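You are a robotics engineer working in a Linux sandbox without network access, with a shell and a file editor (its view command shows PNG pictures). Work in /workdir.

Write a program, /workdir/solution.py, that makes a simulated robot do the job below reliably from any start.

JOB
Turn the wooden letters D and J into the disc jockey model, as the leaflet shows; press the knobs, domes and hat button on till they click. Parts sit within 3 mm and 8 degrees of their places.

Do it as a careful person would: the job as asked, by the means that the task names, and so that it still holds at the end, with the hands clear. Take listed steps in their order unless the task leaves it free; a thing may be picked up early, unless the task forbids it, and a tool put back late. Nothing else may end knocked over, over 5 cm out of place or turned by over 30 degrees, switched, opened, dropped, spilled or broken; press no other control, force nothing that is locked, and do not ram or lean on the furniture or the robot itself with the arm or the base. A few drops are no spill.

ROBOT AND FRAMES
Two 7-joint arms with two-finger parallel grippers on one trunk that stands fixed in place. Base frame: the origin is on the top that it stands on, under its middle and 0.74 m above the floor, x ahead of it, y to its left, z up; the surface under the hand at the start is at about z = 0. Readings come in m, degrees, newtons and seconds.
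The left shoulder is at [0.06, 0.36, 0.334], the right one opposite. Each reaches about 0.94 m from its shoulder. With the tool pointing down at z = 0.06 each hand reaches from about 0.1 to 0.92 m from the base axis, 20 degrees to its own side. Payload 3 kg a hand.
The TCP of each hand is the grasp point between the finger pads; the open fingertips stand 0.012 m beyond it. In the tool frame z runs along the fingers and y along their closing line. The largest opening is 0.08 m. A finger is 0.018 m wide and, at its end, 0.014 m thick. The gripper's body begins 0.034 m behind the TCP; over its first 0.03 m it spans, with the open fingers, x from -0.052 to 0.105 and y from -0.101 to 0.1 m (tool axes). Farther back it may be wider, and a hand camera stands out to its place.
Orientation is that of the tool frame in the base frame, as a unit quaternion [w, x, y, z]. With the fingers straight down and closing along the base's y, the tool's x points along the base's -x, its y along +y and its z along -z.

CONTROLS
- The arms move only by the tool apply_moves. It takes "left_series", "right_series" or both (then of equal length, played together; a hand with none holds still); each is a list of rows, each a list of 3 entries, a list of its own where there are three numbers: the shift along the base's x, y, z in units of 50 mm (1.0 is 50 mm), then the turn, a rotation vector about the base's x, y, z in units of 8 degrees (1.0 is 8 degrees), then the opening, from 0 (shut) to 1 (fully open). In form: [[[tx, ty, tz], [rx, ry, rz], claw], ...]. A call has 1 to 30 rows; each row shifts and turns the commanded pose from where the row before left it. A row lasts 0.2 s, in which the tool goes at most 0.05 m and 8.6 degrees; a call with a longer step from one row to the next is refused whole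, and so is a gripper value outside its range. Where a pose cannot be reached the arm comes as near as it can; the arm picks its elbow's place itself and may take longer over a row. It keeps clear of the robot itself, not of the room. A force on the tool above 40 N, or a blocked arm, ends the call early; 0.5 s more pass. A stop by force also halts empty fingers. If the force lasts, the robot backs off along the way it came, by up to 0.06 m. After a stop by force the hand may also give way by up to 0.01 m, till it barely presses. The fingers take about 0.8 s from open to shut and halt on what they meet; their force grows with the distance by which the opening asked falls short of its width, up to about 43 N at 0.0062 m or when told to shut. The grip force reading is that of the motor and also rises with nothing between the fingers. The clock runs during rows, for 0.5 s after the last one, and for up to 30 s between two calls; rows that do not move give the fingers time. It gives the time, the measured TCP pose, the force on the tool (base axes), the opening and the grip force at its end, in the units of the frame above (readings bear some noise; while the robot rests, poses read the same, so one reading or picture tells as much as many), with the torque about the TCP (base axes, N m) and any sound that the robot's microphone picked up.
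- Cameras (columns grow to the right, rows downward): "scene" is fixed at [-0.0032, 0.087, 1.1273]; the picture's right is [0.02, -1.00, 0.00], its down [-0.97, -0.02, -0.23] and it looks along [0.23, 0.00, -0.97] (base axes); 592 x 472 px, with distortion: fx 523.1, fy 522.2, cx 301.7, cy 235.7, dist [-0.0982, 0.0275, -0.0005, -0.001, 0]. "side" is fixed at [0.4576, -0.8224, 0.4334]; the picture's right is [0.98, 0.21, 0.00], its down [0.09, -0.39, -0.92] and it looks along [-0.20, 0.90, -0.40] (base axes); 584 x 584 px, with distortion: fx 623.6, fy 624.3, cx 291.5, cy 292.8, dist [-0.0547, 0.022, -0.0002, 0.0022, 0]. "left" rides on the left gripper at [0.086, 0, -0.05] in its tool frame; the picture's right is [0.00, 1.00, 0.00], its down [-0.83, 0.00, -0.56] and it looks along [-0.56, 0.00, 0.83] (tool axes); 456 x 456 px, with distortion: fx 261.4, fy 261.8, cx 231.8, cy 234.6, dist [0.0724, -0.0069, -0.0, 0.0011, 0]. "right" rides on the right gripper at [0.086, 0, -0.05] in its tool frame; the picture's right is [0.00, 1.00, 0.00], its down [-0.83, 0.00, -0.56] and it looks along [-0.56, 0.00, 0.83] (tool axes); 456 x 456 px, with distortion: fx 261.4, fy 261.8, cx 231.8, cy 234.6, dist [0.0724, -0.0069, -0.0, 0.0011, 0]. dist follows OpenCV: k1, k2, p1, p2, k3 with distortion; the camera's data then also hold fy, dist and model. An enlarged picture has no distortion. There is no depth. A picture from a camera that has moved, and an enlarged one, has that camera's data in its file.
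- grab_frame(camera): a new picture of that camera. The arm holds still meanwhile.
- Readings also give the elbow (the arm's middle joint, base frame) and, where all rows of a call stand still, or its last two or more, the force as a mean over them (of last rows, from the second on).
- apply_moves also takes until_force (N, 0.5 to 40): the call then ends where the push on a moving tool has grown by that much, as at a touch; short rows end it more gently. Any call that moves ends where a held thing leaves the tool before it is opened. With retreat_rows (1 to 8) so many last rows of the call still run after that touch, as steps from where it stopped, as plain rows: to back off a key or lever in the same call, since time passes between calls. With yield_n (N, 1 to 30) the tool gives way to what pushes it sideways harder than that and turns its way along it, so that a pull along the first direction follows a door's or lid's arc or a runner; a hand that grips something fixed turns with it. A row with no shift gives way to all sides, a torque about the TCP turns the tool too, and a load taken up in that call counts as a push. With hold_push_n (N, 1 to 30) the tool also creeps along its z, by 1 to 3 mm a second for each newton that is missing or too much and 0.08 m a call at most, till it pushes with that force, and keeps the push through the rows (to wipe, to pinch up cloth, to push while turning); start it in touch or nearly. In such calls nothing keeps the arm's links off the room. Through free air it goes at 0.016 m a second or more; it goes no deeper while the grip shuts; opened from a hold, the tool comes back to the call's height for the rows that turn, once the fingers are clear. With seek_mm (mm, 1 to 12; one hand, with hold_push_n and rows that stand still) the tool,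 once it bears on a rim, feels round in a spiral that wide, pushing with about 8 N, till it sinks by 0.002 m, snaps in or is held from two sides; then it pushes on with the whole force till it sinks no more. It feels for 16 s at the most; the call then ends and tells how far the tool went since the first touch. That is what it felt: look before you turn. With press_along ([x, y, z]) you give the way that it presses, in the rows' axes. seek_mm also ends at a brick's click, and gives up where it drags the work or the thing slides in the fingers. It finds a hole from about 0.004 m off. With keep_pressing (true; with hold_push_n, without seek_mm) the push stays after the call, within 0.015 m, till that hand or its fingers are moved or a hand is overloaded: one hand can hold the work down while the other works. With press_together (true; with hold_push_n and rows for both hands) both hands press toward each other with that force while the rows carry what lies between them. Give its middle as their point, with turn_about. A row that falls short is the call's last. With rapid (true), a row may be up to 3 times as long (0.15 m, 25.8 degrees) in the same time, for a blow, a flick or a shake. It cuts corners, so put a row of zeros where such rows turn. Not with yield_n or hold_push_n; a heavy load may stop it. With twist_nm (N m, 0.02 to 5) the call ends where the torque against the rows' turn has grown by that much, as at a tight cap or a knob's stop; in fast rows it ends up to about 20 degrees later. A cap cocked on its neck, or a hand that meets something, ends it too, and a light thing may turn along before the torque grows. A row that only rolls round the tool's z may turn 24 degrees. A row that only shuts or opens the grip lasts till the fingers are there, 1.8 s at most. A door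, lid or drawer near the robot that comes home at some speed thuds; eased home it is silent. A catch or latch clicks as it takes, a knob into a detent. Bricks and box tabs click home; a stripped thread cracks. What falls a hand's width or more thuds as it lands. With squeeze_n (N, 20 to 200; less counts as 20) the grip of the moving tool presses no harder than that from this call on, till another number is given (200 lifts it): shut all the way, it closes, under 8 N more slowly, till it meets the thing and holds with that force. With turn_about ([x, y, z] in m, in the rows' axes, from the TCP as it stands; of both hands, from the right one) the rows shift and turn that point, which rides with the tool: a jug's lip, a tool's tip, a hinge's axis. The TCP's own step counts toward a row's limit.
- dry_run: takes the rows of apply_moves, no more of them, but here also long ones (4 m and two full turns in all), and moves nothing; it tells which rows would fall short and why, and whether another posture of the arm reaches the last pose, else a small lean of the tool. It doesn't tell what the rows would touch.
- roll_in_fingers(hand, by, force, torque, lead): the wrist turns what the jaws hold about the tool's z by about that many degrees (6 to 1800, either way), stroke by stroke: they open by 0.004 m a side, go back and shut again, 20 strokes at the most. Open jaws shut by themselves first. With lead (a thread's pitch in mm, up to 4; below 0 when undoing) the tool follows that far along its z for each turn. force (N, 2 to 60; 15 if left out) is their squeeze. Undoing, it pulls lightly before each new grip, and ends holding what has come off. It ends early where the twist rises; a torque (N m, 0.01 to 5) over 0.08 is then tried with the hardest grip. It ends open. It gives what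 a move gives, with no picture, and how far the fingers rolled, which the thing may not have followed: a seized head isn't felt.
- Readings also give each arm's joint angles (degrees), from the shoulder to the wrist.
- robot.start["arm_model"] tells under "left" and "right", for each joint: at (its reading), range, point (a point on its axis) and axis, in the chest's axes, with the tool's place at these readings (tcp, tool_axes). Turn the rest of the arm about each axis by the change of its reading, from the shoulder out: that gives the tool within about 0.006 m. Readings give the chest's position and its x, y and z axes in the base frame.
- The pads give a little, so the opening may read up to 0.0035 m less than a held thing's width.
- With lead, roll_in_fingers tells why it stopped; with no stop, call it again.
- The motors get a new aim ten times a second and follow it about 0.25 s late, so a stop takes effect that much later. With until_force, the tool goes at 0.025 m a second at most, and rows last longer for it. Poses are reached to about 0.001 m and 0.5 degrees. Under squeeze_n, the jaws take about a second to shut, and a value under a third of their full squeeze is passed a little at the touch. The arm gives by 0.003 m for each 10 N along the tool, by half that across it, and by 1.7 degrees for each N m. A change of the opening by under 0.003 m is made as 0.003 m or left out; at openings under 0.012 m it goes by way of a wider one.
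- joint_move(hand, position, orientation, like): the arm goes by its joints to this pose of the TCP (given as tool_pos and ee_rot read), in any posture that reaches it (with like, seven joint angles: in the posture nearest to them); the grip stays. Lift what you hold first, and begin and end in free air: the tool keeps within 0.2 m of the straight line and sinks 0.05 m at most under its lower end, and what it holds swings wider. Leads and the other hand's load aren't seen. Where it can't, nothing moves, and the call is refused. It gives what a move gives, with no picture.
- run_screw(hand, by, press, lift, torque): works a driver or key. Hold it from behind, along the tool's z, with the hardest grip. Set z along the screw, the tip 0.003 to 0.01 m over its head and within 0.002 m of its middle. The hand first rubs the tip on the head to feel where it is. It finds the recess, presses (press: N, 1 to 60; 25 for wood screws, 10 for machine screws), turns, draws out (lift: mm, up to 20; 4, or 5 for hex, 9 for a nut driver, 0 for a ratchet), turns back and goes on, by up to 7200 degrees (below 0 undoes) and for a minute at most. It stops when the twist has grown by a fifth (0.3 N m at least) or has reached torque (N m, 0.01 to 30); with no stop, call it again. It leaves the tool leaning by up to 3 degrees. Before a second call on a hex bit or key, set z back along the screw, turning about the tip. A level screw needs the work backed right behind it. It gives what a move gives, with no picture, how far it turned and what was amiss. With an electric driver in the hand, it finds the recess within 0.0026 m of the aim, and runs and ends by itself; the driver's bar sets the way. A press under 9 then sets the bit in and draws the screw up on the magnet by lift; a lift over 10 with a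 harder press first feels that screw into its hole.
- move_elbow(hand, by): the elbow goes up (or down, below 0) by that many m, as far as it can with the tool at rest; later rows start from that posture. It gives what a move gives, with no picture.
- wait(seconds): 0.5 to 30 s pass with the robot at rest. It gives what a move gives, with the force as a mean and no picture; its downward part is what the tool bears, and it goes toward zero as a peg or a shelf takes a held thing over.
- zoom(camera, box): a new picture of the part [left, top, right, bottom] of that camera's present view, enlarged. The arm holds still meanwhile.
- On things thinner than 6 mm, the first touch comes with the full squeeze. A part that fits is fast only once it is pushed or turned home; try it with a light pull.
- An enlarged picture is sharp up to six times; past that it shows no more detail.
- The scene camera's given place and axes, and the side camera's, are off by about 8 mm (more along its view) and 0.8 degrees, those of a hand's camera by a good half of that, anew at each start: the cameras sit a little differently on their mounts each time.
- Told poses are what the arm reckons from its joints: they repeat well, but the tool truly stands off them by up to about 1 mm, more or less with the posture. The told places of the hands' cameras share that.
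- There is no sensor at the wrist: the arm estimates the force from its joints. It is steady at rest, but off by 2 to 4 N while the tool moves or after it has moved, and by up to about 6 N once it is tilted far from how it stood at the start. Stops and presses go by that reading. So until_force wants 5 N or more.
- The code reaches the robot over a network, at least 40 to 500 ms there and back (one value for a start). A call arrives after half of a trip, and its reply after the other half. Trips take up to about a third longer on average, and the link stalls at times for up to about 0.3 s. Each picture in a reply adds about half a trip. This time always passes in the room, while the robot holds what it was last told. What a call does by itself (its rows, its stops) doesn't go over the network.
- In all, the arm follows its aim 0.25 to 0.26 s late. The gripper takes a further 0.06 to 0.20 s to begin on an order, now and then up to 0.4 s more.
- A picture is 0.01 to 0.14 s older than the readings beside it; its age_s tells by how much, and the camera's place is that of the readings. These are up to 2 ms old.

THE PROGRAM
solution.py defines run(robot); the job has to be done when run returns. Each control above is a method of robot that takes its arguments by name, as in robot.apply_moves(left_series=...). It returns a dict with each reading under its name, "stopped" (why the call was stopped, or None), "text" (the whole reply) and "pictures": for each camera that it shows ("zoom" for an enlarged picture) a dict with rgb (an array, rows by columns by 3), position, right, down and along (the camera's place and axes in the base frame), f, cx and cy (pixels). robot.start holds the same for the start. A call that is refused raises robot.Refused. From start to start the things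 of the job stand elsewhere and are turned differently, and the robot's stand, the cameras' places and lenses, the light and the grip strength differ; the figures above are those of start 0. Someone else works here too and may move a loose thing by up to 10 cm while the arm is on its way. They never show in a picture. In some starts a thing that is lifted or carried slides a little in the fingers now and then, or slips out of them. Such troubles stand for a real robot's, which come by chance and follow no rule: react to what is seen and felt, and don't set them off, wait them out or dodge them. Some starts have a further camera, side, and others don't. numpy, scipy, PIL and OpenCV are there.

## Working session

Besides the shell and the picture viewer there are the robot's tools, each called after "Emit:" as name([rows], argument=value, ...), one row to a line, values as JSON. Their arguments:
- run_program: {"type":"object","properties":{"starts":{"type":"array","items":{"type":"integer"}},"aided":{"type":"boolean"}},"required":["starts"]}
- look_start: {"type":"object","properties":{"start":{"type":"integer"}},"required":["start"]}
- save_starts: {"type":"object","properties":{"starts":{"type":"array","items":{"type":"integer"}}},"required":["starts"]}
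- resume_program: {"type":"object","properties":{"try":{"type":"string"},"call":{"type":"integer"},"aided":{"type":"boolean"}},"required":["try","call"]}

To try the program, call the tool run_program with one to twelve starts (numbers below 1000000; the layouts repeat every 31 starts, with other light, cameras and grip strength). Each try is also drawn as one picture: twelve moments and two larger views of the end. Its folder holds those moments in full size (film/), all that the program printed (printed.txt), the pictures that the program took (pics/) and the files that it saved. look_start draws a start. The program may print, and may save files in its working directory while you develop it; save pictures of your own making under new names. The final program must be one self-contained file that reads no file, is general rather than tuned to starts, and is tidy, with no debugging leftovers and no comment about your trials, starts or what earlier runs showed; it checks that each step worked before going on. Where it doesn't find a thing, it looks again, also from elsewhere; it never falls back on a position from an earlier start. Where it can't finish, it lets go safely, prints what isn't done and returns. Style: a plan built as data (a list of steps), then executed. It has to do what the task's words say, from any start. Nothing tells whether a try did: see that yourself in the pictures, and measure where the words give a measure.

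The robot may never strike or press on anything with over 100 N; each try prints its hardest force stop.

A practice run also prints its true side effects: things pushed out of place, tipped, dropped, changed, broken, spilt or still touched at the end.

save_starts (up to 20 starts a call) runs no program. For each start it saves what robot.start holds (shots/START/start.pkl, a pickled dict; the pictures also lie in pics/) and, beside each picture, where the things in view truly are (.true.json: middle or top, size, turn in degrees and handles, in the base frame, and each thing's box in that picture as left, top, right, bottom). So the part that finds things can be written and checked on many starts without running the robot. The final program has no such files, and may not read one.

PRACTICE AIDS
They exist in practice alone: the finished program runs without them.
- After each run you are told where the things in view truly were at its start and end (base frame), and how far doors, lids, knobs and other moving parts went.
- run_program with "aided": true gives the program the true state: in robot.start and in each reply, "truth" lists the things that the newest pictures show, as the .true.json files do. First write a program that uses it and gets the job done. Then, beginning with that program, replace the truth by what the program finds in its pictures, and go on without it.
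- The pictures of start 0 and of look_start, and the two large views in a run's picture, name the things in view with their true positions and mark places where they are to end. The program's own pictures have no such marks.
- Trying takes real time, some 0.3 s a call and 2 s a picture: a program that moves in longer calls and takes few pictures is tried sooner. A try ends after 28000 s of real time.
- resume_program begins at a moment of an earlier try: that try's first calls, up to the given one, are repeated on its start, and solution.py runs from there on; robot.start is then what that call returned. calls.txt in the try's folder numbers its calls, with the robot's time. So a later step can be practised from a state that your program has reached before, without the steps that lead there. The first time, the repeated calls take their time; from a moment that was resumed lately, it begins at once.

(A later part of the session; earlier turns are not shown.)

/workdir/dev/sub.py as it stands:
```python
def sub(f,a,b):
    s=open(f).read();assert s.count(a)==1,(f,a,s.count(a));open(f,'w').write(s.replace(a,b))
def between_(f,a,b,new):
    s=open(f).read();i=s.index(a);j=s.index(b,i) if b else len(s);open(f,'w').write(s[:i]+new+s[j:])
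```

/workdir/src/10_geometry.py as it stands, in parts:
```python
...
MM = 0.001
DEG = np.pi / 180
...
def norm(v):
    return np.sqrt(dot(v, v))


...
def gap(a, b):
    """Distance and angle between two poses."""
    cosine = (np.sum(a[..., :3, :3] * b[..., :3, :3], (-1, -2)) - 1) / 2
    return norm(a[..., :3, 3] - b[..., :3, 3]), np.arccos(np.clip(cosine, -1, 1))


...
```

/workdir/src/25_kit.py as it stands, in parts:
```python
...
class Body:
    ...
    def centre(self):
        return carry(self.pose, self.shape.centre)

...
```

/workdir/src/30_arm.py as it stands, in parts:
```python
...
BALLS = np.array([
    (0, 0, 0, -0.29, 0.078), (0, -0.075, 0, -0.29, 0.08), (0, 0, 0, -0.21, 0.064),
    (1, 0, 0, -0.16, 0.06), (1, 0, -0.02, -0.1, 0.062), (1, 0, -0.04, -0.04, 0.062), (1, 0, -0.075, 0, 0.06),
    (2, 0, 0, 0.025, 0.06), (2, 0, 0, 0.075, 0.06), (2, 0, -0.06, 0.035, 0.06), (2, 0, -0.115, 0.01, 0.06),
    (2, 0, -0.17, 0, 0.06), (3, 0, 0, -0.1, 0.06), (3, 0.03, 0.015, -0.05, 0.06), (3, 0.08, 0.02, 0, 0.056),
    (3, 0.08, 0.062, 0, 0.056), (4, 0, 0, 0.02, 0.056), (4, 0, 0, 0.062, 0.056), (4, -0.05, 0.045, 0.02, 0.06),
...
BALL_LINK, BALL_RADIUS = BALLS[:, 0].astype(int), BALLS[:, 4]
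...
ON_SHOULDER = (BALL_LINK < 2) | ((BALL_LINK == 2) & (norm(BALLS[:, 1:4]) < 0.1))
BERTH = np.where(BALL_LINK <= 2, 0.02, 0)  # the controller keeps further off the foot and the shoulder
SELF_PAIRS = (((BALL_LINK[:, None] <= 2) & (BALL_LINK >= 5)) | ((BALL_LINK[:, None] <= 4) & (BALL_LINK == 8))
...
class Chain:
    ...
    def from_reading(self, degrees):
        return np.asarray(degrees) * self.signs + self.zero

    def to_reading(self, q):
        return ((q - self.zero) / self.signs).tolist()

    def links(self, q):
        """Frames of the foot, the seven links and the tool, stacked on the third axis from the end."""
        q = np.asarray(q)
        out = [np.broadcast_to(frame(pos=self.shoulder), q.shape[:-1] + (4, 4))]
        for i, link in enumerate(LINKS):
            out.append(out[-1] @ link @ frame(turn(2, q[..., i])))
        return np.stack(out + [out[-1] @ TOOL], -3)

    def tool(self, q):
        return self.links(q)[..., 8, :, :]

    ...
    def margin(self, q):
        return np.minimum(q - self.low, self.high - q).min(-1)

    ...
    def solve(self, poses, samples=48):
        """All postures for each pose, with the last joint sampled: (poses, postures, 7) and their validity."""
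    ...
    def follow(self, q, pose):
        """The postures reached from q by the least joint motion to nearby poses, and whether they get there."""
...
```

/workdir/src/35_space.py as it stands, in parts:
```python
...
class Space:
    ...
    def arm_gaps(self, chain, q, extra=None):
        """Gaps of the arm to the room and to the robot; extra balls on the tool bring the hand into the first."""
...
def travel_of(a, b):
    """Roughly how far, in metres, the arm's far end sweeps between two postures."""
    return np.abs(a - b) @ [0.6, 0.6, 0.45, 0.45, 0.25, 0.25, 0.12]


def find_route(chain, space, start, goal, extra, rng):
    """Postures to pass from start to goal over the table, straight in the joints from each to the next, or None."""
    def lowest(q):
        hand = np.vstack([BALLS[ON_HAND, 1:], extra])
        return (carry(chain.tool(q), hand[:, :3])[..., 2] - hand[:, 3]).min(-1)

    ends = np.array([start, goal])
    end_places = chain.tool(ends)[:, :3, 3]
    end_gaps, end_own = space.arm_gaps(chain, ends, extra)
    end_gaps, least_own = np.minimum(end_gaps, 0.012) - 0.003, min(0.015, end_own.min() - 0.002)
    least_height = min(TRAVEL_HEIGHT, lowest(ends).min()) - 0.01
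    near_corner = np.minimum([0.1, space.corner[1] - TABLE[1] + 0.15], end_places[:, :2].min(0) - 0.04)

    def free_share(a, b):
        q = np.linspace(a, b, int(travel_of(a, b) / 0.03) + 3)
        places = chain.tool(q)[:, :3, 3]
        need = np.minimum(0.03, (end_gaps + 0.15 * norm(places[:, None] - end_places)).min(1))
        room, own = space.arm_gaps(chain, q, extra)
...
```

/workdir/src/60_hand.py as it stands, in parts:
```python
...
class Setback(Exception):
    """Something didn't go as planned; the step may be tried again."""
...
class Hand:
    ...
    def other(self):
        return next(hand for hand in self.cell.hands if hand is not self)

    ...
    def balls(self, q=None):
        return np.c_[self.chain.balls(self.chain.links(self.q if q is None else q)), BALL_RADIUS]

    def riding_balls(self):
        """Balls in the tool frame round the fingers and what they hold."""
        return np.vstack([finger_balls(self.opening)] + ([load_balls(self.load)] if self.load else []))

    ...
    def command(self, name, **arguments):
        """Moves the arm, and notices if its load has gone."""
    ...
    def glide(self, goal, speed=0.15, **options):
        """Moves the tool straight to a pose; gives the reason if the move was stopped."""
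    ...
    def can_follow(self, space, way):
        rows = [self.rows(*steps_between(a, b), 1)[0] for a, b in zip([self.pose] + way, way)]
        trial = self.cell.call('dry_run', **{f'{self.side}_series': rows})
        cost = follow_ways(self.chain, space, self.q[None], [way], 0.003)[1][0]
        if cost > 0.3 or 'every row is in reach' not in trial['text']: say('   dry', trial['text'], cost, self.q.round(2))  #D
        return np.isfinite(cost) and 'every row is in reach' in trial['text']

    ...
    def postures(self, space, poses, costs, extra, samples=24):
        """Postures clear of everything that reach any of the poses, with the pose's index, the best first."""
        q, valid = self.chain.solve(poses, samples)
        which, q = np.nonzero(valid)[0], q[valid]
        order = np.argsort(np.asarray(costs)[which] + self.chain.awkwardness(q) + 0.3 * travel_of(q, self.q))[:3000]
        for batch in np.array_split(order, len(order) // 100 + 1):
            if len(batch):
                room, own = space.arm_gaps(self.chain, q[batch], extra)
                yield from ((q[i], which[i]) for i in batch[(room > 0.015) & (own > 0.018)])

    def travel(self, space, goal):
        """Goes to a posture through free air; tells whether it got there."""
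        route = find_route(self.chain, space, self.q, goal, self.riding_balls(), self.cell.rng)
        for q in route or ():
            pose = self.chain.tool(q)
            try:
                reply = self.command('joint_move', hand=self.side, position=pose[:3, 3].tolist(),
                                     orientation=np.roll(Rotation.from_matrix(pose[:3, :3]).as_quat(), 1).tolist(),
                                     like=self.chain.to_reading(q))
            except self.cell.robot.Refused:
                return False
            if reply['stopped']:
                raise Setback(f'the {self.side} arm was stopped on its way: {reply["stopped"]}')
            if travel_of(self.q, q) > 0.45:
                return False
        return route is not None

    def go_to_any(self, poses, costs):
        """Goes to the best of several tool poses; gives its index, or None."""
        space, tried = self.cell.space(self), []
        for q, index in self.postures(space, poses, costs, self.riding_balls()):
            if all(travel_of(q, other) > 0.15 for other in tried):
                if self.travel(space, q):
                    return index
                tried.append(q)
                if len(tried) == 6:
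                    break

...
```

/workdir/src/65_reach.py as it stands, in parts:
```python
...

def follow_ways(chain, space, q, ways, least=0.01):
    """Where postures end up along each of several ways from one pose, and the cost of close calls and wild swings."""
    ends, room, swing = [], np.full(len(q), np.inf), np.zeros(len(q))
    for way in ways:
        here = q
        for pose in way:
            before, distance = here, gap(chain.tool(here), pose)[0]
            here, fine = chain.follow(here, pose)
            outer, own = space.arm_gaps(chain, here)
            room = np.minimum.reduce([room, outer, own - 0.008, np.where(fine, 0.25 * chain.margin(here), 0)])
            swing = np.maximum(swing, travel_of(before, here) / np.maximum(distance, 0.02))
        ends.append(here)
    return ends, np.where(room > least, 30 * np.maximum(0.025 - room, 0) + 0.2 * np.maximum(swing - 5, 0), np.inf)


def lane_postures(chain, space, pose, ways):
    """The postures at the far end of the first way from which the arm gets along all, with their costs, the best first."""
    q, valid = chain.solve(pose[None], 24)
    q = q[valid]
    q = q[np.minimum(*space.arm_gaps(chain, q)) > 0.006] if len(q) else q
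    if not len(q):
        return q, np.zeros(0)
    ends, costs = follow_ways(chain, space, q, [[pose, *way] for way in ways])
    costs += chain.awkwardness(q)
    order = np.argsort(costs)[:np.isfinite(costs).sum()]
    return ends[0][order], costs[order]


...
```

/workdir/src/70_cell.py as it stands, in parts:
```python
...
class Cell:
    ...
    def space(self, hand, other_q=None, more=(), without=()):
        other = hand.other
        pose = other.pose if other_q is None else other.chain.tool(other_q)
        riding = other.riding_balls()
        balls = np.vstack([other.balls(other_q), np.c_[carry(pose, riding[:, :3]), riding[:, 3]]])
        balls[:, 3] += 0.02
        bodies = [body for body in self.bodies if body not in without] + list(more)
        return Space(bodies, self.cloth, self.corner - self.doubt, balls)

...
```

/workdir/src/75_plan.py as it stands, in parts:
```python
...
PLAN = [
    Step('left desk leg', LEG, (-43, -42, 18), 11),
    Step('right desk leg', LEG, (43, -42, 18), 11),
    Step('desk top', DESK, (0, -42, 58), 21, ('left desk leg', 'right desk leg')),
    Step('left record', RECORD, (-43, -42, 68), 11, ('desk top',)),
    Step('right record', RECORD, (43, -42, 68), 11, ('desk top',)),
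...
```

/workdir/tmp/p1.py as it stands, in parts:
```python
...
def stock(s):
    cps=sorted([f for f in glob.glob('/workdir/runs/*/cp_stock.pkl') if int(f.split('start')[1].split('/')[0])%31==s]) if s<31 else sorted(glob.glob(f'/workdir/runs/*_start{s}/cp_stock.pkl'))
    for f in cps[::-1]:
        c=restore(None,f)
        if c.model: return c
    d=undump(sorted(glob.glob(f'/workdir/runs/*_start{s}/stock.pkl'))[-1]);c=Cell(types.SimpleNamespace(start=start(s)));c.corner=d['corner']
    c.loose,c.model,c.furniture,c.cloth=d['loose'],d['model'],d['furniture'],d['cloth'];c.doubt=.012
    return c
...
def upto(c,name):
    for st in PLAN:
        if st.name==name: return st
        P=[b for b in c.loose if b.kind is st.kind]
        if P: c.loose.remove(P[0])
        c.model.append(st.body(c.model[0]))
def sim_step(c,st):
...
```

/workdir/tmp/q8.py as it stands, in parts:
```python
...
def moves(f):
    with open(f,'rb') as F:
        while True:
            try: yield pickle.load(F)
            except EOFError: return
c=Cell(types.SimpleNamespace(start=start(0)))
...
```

```bash
cd /workdir; cat > tmp/q9.py <<'E'
import sys;sys.path.insert(0,'/workdir/tmp')
from q8 import *
rows=[]
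for f in glob.glob('/workdir/runs/032*/moves.pkl'):
    for m in moves(f):
        h=c.hands[m['hand']=='right'];q=h.chain.from_reading(m['like']);oq=m['before'][h.other.side]
        q1=m['after'][h.side] if m['ok'] else q
        ch=h.chain;o=h.other.chain;B=ch.balls(ch.links(q1));OB=o.balls(o.links(oq));G=(norm(B[:,None]-OB)-BALL_RADIUS[:,None]-BALL_RADIUS)/MM
        if G.min()<70 and ch.margin(q1)>5*DEG:
            i,j=np.unravel_index(G.argmin(),G.shape)
            rows.append((h.side,G.min(),m['ok'],'dev %.2f'%travel_of(q,q1),[int(G[:,(BALL_LINK>=a)&(BALL_LINK<=b)].min()) for a,b in ((0,0),(1,1),(2,2),(3,4),(5,8))],(BALLS[i,:4]*[1,1e3,1e3,1e3]).astype(int),(BALLS[j,:4]*[1,1e3,1e3,1e3]).astype(int),oq.round(1)[[0,1,6]]))
for r in sorted(rows,key=lambda r:r[:2]): print(r[0][0],'%.0f'%r[1],'ok ' if r[2] else 'REF',*r[3:])
E
python tmp/q9.py | cut -c1-130 | awk '/^l/ && NR%2==0 || /^r/ && NR%4==0'
```

```text
l 10 ok  dev 0.06 [131, 99, 9, 168, 365] [  8  93   0 -60] [ 2  0  0 75] [-1.3 -0.8  0. ]
l 10 ok  dev 0.06 [77, 64, 10, 31, 268] [ 6 88 40  0] [   2    0 -115   10] [-1.3 -0.7  0. ]
l 11 ok  dev 0.05 [92, 61, 11, 179, 287] [   8   58    0 -122] [ 2  0  0 75] [-1.3 -0.8  0. ]
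l 12 ok  dev 0.01 [53, 19, 12, 110, 291] [   8    0  -58 -122] [ 2  0  0 75] [-1.3 -0.8  0. ]
l 13 ok  dev 0.02 [98, 77, 12, 157, 271] [   8    0  -58 -122] [ 2  0  0 75] [-1.3 -0.7  0. ]
l 15 REF dev 0.00 [69, 47, 14, 185, 234] [6 0 0 5] [ 2  0  0 75] [-1.3 -0.8  0. ]
l 16 REF dev 0.00 [30, 23, 15, 41, 298] [ 6 88 40  0] [   2    0 -115   10] [-1.3 -0.7  0. ]
l 17 REF dev 0.00 [114, 83, 17, 174, 289] [  8   0  75 -80] [ 2  0  0 75] [-1.3 -0.8  0. ]
l 18 REF dev 0.00 [40, 17, 34, 44, 295] [  8   0  84 -52] [   1    0    0 -160] [-1.3 -0.8  0. ]
l 21 REF dev 0.00 [119, 99, 20, 102, 248] [   8    0  -58 -122] [ 2  0  0 75] [-1.3 -0.8  0. ]
l 21 REF dev 0.00 [66, 55, 21, 102, 239] [6 0 0 5] [ 2  0  0 75] [-1.3 -0.8  0. ]
l 23 REF dev 0.00 [64, 50, 23, 27, 286] [ 6 88 40  0] [   2    0 -170    0] [-1.3 -0.8  0. ]
l 25 REF dev 0.00 [68, 24, 29, 63, 266] [  8   0  84 -52] [   1    0  -20 -100] [-1.3 -0.8  0. ]
l 26 ok  dev 0.03 [97, 62, 25, 69, 256] [  8 -38   0 -63] [ 2  0  0 75] [-1.3 -0.8  0. ]
l 28 ok  dev 0.03 [73, 49, 27, 82, 291] [  8   0  75 -80] [ 2  0  0 75] [-1.3 -0.8  0. ]
l 29 ok  dev 0.02 [184, 138, 28, 174, 212] [  8   0 -84 -52] [ 2  0  0 75] [-1.3 -0.7  0. ]
l 29 REF dev 0.00 [135, 131, 29, 97, 275] [ 6 88 40  0] [ 2  0  0 75] [-1.3 -0.7  0. ]
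l 30 ok  dev 0.02 [90, 73, 30, 185, 331] [  8 -38   0 -63] [ 2  0  0 75] [-1.3 -0.7  0. ]
l 34 ok  dev 0.08 [121, 84, 39, 33, 258] [ 6 88 40  0] [   3    0    0 -100] [-1.3 -0.7  0. ]
l 34 ok  dev 0.08 [114, 79, 34, 157, 372] [  8   0  84 -52] [ 2  0  0 75] [-1.3 -0.7  0. ]
l 37 REF dev 0.00 [131, 105, 37, 84, 255] [  8  93   0 -60] [ 2  0  0 75] [-1.3 -0.8  0. ]
l 40 ok  dev 0.05 [94, 62, 40, 63, 258] [   8    0  -58 -122] [  2   0 -60  35] [-1.3 -0.7  0. ]
l 40 ok  dev 0.01 [63, 40, 45, 88, 298] [  8 -38   0 -63] [   1    0  -20 -100] [-1.3 -0.8  0. ]
l 41 ok  dev 0.08 [126, 99, 40, 112, 316] [  8 -38   0 -63] [ 2  0  0 75] [-1.3 -0.8  0. ]
l 43 ok  dev 0.04 [111, 110, 43, 68, 316] [ 6 88 40  0] [   2    0 -115   10] [-1.3 -0.7  0. ]
l 45 ok  dev 0.06 [141, 126, 44, 130, 284] [  8  93   0 -60] [ 2  0  0 75] [-1.3 -0.7  0. ]
l 46 ok  dev 0.02 [62, 45, 67, 129, 349] [  8   0 -84 -52] [   1    0    0 -160] [-1.3 -0.8  0. ]
l 48 REF dev 0.00 [79, 74, 47, 82, 260] [6 0 0 5] [ 2  0  0 75] [-1.3 -0.8  0. ]
l 48 ok  dev 0.05 [124, 103, 47, 182, 348] [  8   0 -75 -80] [ 2  0  0 75] [-1.3 -0.7  0. ]
l 49 ok  dev 0.02 [96, 78, 49, 239, 375] [  8   0 -75 -80] [ 2  0  0 75] [-1.3 -0.8  0. ]
l 50 REF dev 0.00 [131, 75, 50, 103, 358] [  8  93   0 -60] [  2   0 -60  35] [-1.3 -0.7  0. ]
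l 52 REF dev 0.00 [94, 88, 52, 105, 285] [6 0 0 5] [ 2  0  0 75] [-1.3 -0.8  0. ]
l 53 REF dev 0.00 [113, 98, 52, 91, 264] [   8   58    0 -122] [ 2  0  0 75] [-1.3 -0.7  0. ]
l 55 ok  dev 0.03 [122, 108, 54, 200, 289] [  8   0 -75 -80] [ 2  0  0 75] [-1.3 -0.7  0. ]
l 55 REF dev 0.00 [102, 89, 55, 123, 302] [6 0 0 5] [ 2  0  0 75] [-1.3 -0.8  0. ]
l 57 ok  dev 0.06 [162, 132, 56, 210, 313] [  8  93   0 -60] [ 2  0  0 75] [-1.3 -0.7  0. ]
l 57 REF dev 0.00 [101, 98, 56, 185, 312] [6 0 0 5] [ 2  0  0 75] [-1.3 -0.7  0. ]
l 58 ok  dev 0.02 [80, 57, 79, 167, 408] [  8   0 -84 -52] [   1    0  -20 -100] [-1.3 -0.8  0. ]
l 58 ok  dev 0.03 [83, 75, 58, 76, 290] [ 6 88 40  0] [   2    0 -115   10] [-1.3 -0.8  0. ]
l 61 REF dev 0.00 [138, 130, 68, 60, 261] [  4 -82  95   0] [  3  30  15 -50] [-1.3 -0.7  0. ]
r 10 REF dev 0.00 [84, 9, 61, 77, 228] [  8   0  75 -80] [  1   0 -75   0] [ 1.  -0.8 -0. ]
r 13 ok  dev 0.11 [91, 13, 38, 36, 251] [  8 -38   0 -63] [  1   0 -40 -40] [ 1.  -0.8  0. ]
r 14 ok  dev 0.01 [111, 13, 66, 81, 261] [  8   0  75 -80] [  1   0 -75   0] [ 1.  -0.8 -0. ]
r 15 REF dev 0.00 [57, 15, 99, 149, 259] [   8   58    0 -122] [  1   0 -75   0] [ 1.  -0.8 -0. ]
r 17 ok  dev 0.01 [82, 17, 68, 76, 282] [  8   0  75 -80] [  1   0 -75   0] [ 1.  -0.8  0. ]
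r 22 ok  dev 0.01 [105, 21, 103, 146, 341] [  8   0 -75 -80] [  1   0 -75   0] [ 1.  -0.8  0. ]
r 25 REF dev 0.00 [120, 24, 80, 95, 249] [ 5  0 80  0] [  1   0 -75   0] [ 1.  -0.8 -0. ]
r 26 REF dev 0.00 [158, 26, 71, 76, 277] [ 5  0 80  0] [  1   0 -75   0] [ 1.  -0.8 -0. ]
r 31 ok  dev 0.00 [182, 31, 75, 80, 223] [  8 -38   0 -63] [  1   0 -75   0] [ 1.  -0.8 -0. ]
r 35 ok  dev 0.04 [93, 34, 112, 147, 321] [  8  93   0 -60] [  1   0 -40 -40] [ 1.  -0.8 -0. ]
r 39 ok  dev 0.05 [109, 38, 75, 94, 263] [ 5  0 80  0] [  1   0 -75   0] [ 1.  -0.8 -0. ]
r 41 ok  dev 0.02 [57, 40, 49, 58, 293] [  8  93   0 -60] [   1    0  -20 -100] [ 1.  -0.8  0. ]
r 43 ok  dev 0.01 [75, 43, 126, 173, 381] [  8   0 -84 -52] [   1    0  -20 -100] [ 1.  -0.8  0. ]
r 46 ok  dev 0.01 [148, 46, 80, 93, 262] [  8 -38   0 -63] [  1   0 -75   0] [ 1.  -0.8 -0. ]
r 50 ok  dev 0.12 [159, 49, 100, 104, 284] [ 5  0 80  0] [  1   0 -75   0] [ 1.  -0.8 -0. ]
r 53 ok  dev 0.03 [154, 53, 111, 101, 202] [  8 -38   0 -63] [  1   0 -75   0] [ 1.  -0.8  0. ]
r 55 ok  dev 0.15 [138, 88, 58, 55, 268] [ 5  0 80  0] [   3    0    0 -100] [ 1.  -0.8 -0. ]
r 57 ok  dev 0.02 [111, 56, 78, 76, 303] [  8  93   0 -60] [  1   0 -40 -40] [ 1.  -0.8 -0. ]
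r 58 ok  dev 0.05 [174, 57, 132, 141, 263] [ 5  0 80  0] [  1   0 -75   0] [ 1.  -0.8 -0. ]
r 60 ok  dev 0.03 [72, 59, 136, 173, 340] [  8 -38   0 -63] [  1   0 -40 -40] [ 1.  -0.8 -0. ]
```

```bash
cd /workdir; cat > /tmp/ed.py <<'E'
from sub import *
f='src/30_arm.py'
sub(f,"BERTH = np.where(BALL_LINK <= 2, 0.02, 0)  # the controller keeps further off the foot and the shoulder","BERTH = np.where(BALL_LINK == 0, 0.009, 0)  # the controller keeps further off a foot")
f='src/35_space.py'
sub(f,"min(0.015, end_own.min() - 0.002)","min(0.03, end_own.min() - 0.004)")
f='src/70_cell.py'
sub(f,"""        balls[:, 3] += 0.02
""","""        balls[:len(BALLS), 3] += BERTH + 0.015 * (BALL_LINK > 2)
""")
f='src/65_reach.py'
between_(f,"def follow_ways","def lane_postures",'''def follow_ways(chain, space, q, ways, least=0.01):
    """Where postures end up along each of several ways from one pose, and the cost of close calls and wild swings."""
    ends, room, berth, swing = [], np.full(len(q), np.inf), np.full(len(q), np.inf), np.zeros(len(q))
    for way in ways:
        here = q
        for pose in way:
            before, distance = here, gap(chain.tool(here), pose)[0]
            here, fine = chain.follow(here, pose)
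            outer, own = space.arm_gaps(chain, here)
            room = np.minimum.reduce([room, outer, own - 0.008, np.where(fine, 0.25 * chain.margin(here), 0)])
            berth = np.minimum(berth, own)
            swing = np.maximum(swing, travel_of(before, here) / np.maximum(distance, 0.02))
        ends.append(here)
    costs = 30 * np.maximum(0.025 - room, 0) + 20 * np.maximum(0.055 - berth, 0) + 0.2 * np.maximum(swing - 5, 0)
    return ends, np.where(room > least, costs, np.inf)


''')
f='src/60_hand.py'
sub(f,"batch[(room > 0.015) & (own > 0.018)])","batch[(room > 0.015) & (own > 0.04)])")
sub(f,"""        q, valid = self.chain.solve(poses, samples)
""","""        q, valid = self.chain.solve(poses, samples)
        valid &= self.chain.margin(q) > 6 * DEG
""")
between_(f,"    def travel(self, space, goal):","    def go_to_any",'''    def swing_to(self, q):
        """Goes to a posture by the joints; tells whether the controller agreed."""
        pose = self.chain.tool(q)
        try:
            reply = self.command('joint_move', hand=self.side, position=pose[:3, 3].tolist(),
                                 orientation=np.roll(Rotation.from_matrix(pose[:3, :3]).as_quat(), 1).tolist(),
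                                 like=self.chain.to_reading(q))
        except self.cell.robot.Refused:
            return False
        if reply['stopped']:
            raise Setback(f'the {self.side} arm was stopped on its way: {reply["stopped"]}')
        return True

    def edge_to(self, space, q):
        """Goes most of the way to a posture by the joints and the rest by rows, which may pass nearer to the robot."""
        start = self.q
        for rest in (0.2, 0.45):
            near = q + (start - q) * min(1, rest / travel_of(start, q))
            if travel_of(start, near) < 0.01 or self.swing_to(near):
                way = list(self.chain.tool(np.linspace(near, q, 4)[1:]))
                return (travel_of(self.q, near) < 0.2 and self.can_follow(space, way)
                        and not any(self.glide(pose, 0.08) for pose in way))
        return False

    def travel(self, space, goal):
        """Goes to a posture through free air; tells whether it got there."""
        route = find_route(self.chain, space, self.q, goal, self.riding_balls(), self.cell.rng)
        return route is not None and all(
            (self.swing_to(q) or self.edge_to(space, q)) and travel_of(self.q, q) < 0.45 for q in route)

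''')
sub(f,"""        if cost > 0.3 or 'every row""","""        if cost > 1 or 'every row""")
E
PYTHONPATH=dev python /tmp/ed.py; cat > tmp/p7.py <<'E'
"""p7.py 'L:step:x,y' plan for the part nearest x,y at the time of that step"""
import sys;sys.path.insert(0,'/workdir/tmp')
from p1 import *
def setup(a):
    s,name,xy=a.split(':');c=stock(int(s));st=next(s for s in PLAN if s.name==name);p=np.array(eval(xy))*MM
    part=min(c.loose,key=lambda b:norm(b.centre[:2]-p)+(b.kind is not st.kind));c.loose.remove(part);upto(c,name)
    c.loose.append(part);c.loose=[b for b in c.loose if b is part or b.kind is not st.kind];return c,st,part
if __name__=='__main__':
  for a in sys.argv[1:]:
    c,st,part=setup(a);print(a,sim_step(c,st)[0],flush=True)
E
python tmp/p7.py '13:right record:46,495' '17:right dome:196,383' '20:front knob:77,233' '0:right record:34,499' '16:hat button:93,-40' > tmp/pl/c.txt & python tmp/p7.py '8:right record:197,341' '28:right record:143,260' '24:right record:185,388' '20:right dome:171,442' '5:right speaker:201,288'; wait; cat tmp/pl/c.txt
```

```text
8:right record:197,341  TIGHT NONE (197,341,4.7)y-92 20s
28:right record:143,260  | (143,260,9.0)y151 r 3.3 w42 30/30 5s
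24:right record:185,388  | DRAG (185,388,4.1)y-146 l 6.3 w0 45/45 | (243,403,4.1)y-146 r 3.0 w42 30/30 13s
20:right dome:171,442  | (171,442,18.6)y-119 l 3.6 w24 45/45 5s
5:right speaker:201,288  | (201,288,39.2)y-3^10 r 3.8 w40 25/30 6s
13:right record:46,495  | (46,495,3.8)y66 l 5.6 w42 45/45 34s
17:right dome:196,383  | (196,383,15.3)y-29^17 l 4.7 w24 43/60 4s
20:front knob:77,233  | (77,233,7.5)y-119 r 3.3 w14 30/30 13s
0:right record:34,499  | (34,499,3.6)y94 l 4.2 w42 45/45 3s
16:hat button:93,-40  | DRAG (93,-40,6.4)y60 l 3.8 w0 30/30 | (179,-90,6.4)y60 r 1.3 w15 15/15 3s
```

```bash
cd /workdir; ls; wc -l src/*.py; cat dev/build.sh
```

```text
dev
pics
runs
shots
solution.py
src
start0
tmp
   114 src/10_geometry.py
    50 src/15_colours.py
   168 src/20_shapes.py
   198 src/25_kit.py
   122 src/30_arm.py
   182 src/35_space.py
   211 src/40_edges.py
    90 src/45_fit.py
    81 src/55_room.py
    85 src/57_hull.py
   162 src/58_search.py
   290 src/60_hand.py
   242 src/65_reach.py
   392 src/70_cell.py
    41 src/75_plan.py
   189 src/78_moves.py
   233 src/80_work.py
   133 src/90_run.py
  2983 total
#!/bin/bash
# build.sh dev [files] -> development solution.py (with hooks, #F lines dropped); build.sh -> final program (#D lines dropped)
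cd /workdir
if [ $# = 0 ]; then cat src/[1-9]*.py | grep -v '#D$' | sed 's/  #F$//' > solution.py
else shift; cat src/[1-9]*.py dev/hooks.py "$@" | grep -v '#F$' > solution.py; fi
python -c "compile(open('/workdir/solution.py').read(),'s','exec')" && wc -l solution.py
```

```bash
cd /workdir
cat src/78_moves.py src/75_plan.py
```

```text
# ----------------------------------------------------------------------------
# Planning the moves of a part
# ----------------------------------------------------------------------------

EASY = 1.3        # a move that costs less is taken without looking for a better one
STOP_COST = 2.0   # of putting a part down and taking it again
HASTY = 0.6       # a search with so much haste takes about the first way that it finds
TIP_COST = 0.7    # of letting it drop the last bit into its rest
YAWS = frame(turn(2, np.arange(12) * 30 * DEG))
HOVER = 0.007


@dataclass
class Target:
    """Poses at one place, any of which will do for a part, each with the cost of what remains from there."""
    poses: np.ndarray
    costs: np.ndarray
    final: bool = False


@dataclass
class Move:
    cost: float = np.inf
    hand: Hand = None
    part: Body = None
    lanes: list = None  # where it is taken and where it is left
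    target: Target = None


def cheapest(moves):
    return min(moves, key=lambda move: move.cost, default=Move())


def takings_of(cell, part, least_gap=LEAST_GAP, shift=0 * X):
    """The sites of those hands that can take a part as it lies, or after a shift; the better placed first."""
    poses = shifted(cell.settled(part), shift) @ part.kind.symmetries
    sites = (Site(hand, part, poses, grasps_of(part.kind), False, least_gap) for hand in cell.hands_for(part.centre))
    return [site for site in sites if best_lanes([site], haste=HASTY)[1]]


def leaving(taking, target):
    """The site at which a part, taken at another, is left at a target."""
    return Site(taking.hand, taking.part, target.poses, taking.grasps, True, LEAST_GAP, taking.barred + target.costs)


def plan_move(takings, target, limit=np.inf):
    """The best way to bring a part to a target in one grasp, if it costs less than a limit."""
    best = Move()
    for taking in takings:
        if best.cost > target.costs.min() + EASY:
            cost, lanes = best_lanes([taking, leaving(taking, target)], min(best.cost, limit))
            best = cheapest([best, Move(cost, taking.hand, taking.part, lanes, target)])
    return best


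def resting_poses(spot, rest):
    return shifted(YAWS @ rest, spot + 0.3 * MM * UP)


def stopover(cell, part, spot, rest, target):
    """A rest on a spot as a target, in those turns from which one more grasp leads to the next target; or None."""
    costs = np.full(len(YAWS), np.inf)
    for hand in cell.hands_for(spot):
        taking = Site(hand, part, resting_poses(spot, rest), grasps_of(part.kind), False)
        sites = [taking, leaving(taking, target)]
        while (found := best_lanes(sites, costs.min() + 1.5, 300, HASTY))[1]:
            index = taking.parts.index(found[1][0].part)
            costs[index], taking.costs[:, index] = min(costs[index], found[0]), np.inf
    usable, releases = np.isfinite(costs), [rest, *part.kind.tipped(rest)]
    if usable.any():
        return Target(np.concatenate([resting_poses(spot, release)[usable] for release in releases]),
                      np.concatenate([costs[usable] + STOP_COST + TIP_COST * (release is not rest) for release in releases]))


def plan_way(cell, takings, goal):
    """The first move of the cheapest way to a goal, with up to two stops on the table."""
    part, best, targets = takings[0].part, plan_move(takings, goal), [goal]
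    rests = [rest for rest in part.kind.rests if rest[2, 2] > -0.5]
    for count in (1, 2):
        stops = []
        for target, spot, rest in itertools.product(targets, cell.free_spots(part), rests):
            if best.cost > count * (STOP_COST + 2 * EASY):
                if stop := stopover(cell, part, spot, rest, target):
                    stops.append(stop)
                    best = cheapest([best, plan_move(takings, stop, best.cost)])
        targets = sorted(stops, key=lambda stop: stop.costs.min())[:1]
    return best


def final_target(cell, step):
    poses = step.body(cell.model[0]).pose @ step.kind.symmetries
    return Target(poses, np.zeros(len(poses)), final=True)


def choose_move(cell, step, parts, least_gap):
    """The move that brings a step on, with any of some parts."""
    goal, options = final_target(cell, step), [takings for part in parts if (takings := takings_of(cell, part, least_gap))]
    move = cheapest(plan_move(takings, goal, EASY + STOP_COST * (1 + cell.stops[step])) for takings in options)
    return move if move.lanes else cheapest(plan_way(cell, takings, goal) for takings in options)


def lane_to(hand, target):
    """The lane along which a hand can leave its load at a target, or None."""
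    grasp = Grasps.single(inverse(hand.load.pose), hand.load_width)
    for least_gap in (LEAST_GAP, -1 * MM):
        lanes = best_lanes([Site(hand, hand.load, target.poses, grasp, True, least_gap, target.costs)])[1]
        if lanes:
            return lanes[0]


def lane_aside(hand):
    """A lane that leaves the load on a free spot: on a face if that can be, else as it hangs from the fingers."""
    hanging = hand.load.moved(frame(TOOL_DOWN))
    lowest = min(hanging.cloud[:, 2].min(), -FINGER_BOXES[0, 1, 2] - 2 * MM)
    rests = [] if hand.load_in_doubt else [rest for rest in hand.load.kind.rests if rest[2, 2] > -0.5]
    for rest in rests + [shifted(hanging.pose, -lowest * UP)]:
        for spot in hand.cell.free_spots(hand.load, 4):
            if lane := lane_to(hand, Target(resting_poses(spot, rest), np.zeros(len(YAWS)))):
                return lane
    raise NoWay('there is no room to put the part down')


def touches(part, points):
    """Ways to hold the shut fingertips just over any of some points on a part, as grasps without a width."""
    tips, found = FINGER_BOXES[0, 1] * np.array([(1, 1, 1), (1, -1, 1), (-1, 1, 1), (-1, -1, 1)]), []
    for group, angles in enumerate(itertools.product(range(0, 360, 15), range(-45, 46, 15), (-12, 0, 12))):
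        yaw, lean, roll = np.array(angles) * DEG
        rot = turn(2, yaw) @ TOOL_DOWN @ turn(1, lean) @ turn(0, roll)
        tip = tips[tips @ rot[2] < (tips @ rot[2]).min() + 0.1 * MM].mean(0)
        for point in points:
            pose = frame(rot, point - rot @ tip)
            if min(hand_distances(part.cloud, pose, 0)) > -3 * MM:
                cost = 1.5 * abs(lean) + 5 * abs(roll) + 25 * norm((point - carry(part.pose, part.kind.middle))[:2])
                found.append((inverse(part.pose) @ shifted(pose, HOVER * UP), 0.0, cost, group))
    return Grasps(*map(np.array, zip(*found)))


def plan_press(cell, part):
    """A way to press on the top of a round part."""
    grasps, best = touches(part, [carry(part.pose, part.shape.high[2] * Z)]), Move()
    for hand in cell.hands_for(part.centre):
        cost, lanes = best_lanes([Site(hand, part, part.pose[None], grasps, False)], best.cost - 0.3)
        best = cheapest([best, Move(cost, hand, part, lanes)])
    if not best.lanes:
        raise NoWay('there is no way to press on the part')
    return best


def free_slides(cell, part):
    """Shifts by which a part can slide over the table without running into anything; to the roomiest place first."""
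    points, slides = part.cloud[spread_out(part.cloud, 80)], []
    others = cell.near(part.centre, without=[part])
    cloth = cKDTree(np.vstack([cell.cloth, UP]))
    tall = np.vstack([cell.cloth] + [body.cloud for body in others])
    tall = cKDTree(np.vstack([tall[tall[:, 2] > 0.03], UP])[:, :2])
    for direction in turn(2, np.arange(24) * 15 * DEG) @ X:
        shifts = np.outer(np.arange(0, 0.121, 0.005), direction)
        swept = points + shifts[:, None]
        gaps = np.array([cloth.query(swept)[0].min(1)]
                        + [body.shape.depth(carry(inverse(body.pose), swept)).min(1) for body in others])
        free = np.all(gaps > np.minimum(gaps[:, :1], 2 * MM) - 1 * MM, 0) & cell.on_table(part.centre + shifts, 0.05)
        slides += list(shifts[np.logical_and.accumulate(free)][4::4])
    merits = [min(tall.query((part.centre + slide)[:2])[0], 0.12) - 0.3 * norm(slide) for slide in slides]
    merits += cell.rng.normal(0, 0.05 * cell.whim, len(slides))
    return [slides[i] for i in np.argsort(-np.array(merits))]


def plan_drag(cell, part):
    """A way to press on a part and draw it to where it can be taken, or else to where there is more room."""
    places = np.array([place for _, _, places in part.kind.pinches for place in places]) * MM
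    places = carry(part.pose @ part.kind.symmetries[::part.kind.turns // 6 + 1], places).reshape(-1, 3)
    points = [place + (0.2 - trace_body(part, place + 0.2 * UP, -UP[None])[0][0]) * UP
              for place in places[spread_out(places, 7)]]
    grasps, fallback = touches(part, [point for point in points if point[2] > 0]), Move()
    starts = [Site(hand, part, part.pose[None], grasps, False) for hand in cell.hands_for(part.centre)]
    for slide in free_slides(cell, part)[:24]:
        for start in starts:
            sites = [start] + [Site(start.hand, part, shifted(part.pose, share * slide)[None], grasps, False,
                                    given_costs=start.barred) for share in (0.33, 0.67, 1)]
            cost, lanes = best_lanes(sites, effort=400, haste=0.2)
            if lanes:
                move = Move(cost, start.hand, part, [lanes[0], lanes[-1]])
                if takings_of(cell, part, shift=slide):
                    return move
                fallback = fallback if fallback.lanes else move
                break
    return fallback


# ----------------------------------------------------------------------------
# The plan, in the leaflet's order
# ----------------------------------------------------------------------------

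@dataclass(eq=False)
class Step:
    name: str
    kind: Kind
    seat: tuple          # where its socket's mouth comes to lie, in mm in the stage's frame
    depth: float         # how far the peg reaches into it, in mm
    after: tuple = ()    # the steps that it stands on
    clicks: bool = False

    def body(self, stage):
        return Body(self.kind, stage.pose @ frame(pos=np.array(self.seat) * MM), self)


PLAN = [
    Step('left desk leg', LEG, (-43, -42, 18), 11),
    Step('right desk leg', LEG, (43, -42, 18), 11),
    Step('desk top', DESK, (0, -42, 58), 21, ('left desk leg', 'right desk leg')),
    Step('left record', RECORD, (-43, -42, 68), 11, ('desk top',)),
    Step('right record', RECORD, (43, -42, 68), 11, ('desk top',)),
    Step('mixer', MIXER, (0, -42, 68), 7, ('desk top',)),
    Step('rear knob', KNOB, (0, -29, 82), 7, ('mixer',), clicks=True),
    Step('front knob', KNOB, (0, -55, 82), 7, ('mixer',), clicks=True),
    Step('trousers', TROUSERS, (0, 24, 18), 10.2),
    Step('shirt', SHIRT, (0, 24, 64), 10, ('trousers',)),
    Step('reaching arm', REACHING_ARM, (-27, 24, 88), 10, ('shirt',)),
    Step('raised arm', RAISED_ARM, (27, 24, 88), 10, ('shirt',)),
    Step('J head', HEAD, (0, 24, 103), 9, ('shirt',)),
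    Step('D hat', HAT, (0, 24, 157), 7, ('J head',)),
    Step('headphones', HEADPHONES, (0, 24, 191.6), 15.4, ('D hat',)),
    Step('hat button', BUTTON, (0, 24, 200.3), 7, ('headphones',), clicks=True),
    Step('left speaker', SPEAKER, (-96, 30, 18), 10.2),
    Step('right speaker', SPEAKER, (96, 30, 18), 10.2),
    Step('left dome', DOME, (-96, 30, 80), 8, ('left speaker',), clicks=True),
    Step('right dome', DOME, (96, 30, 80), 8, ('right speaker',), clicks=True),
]
```

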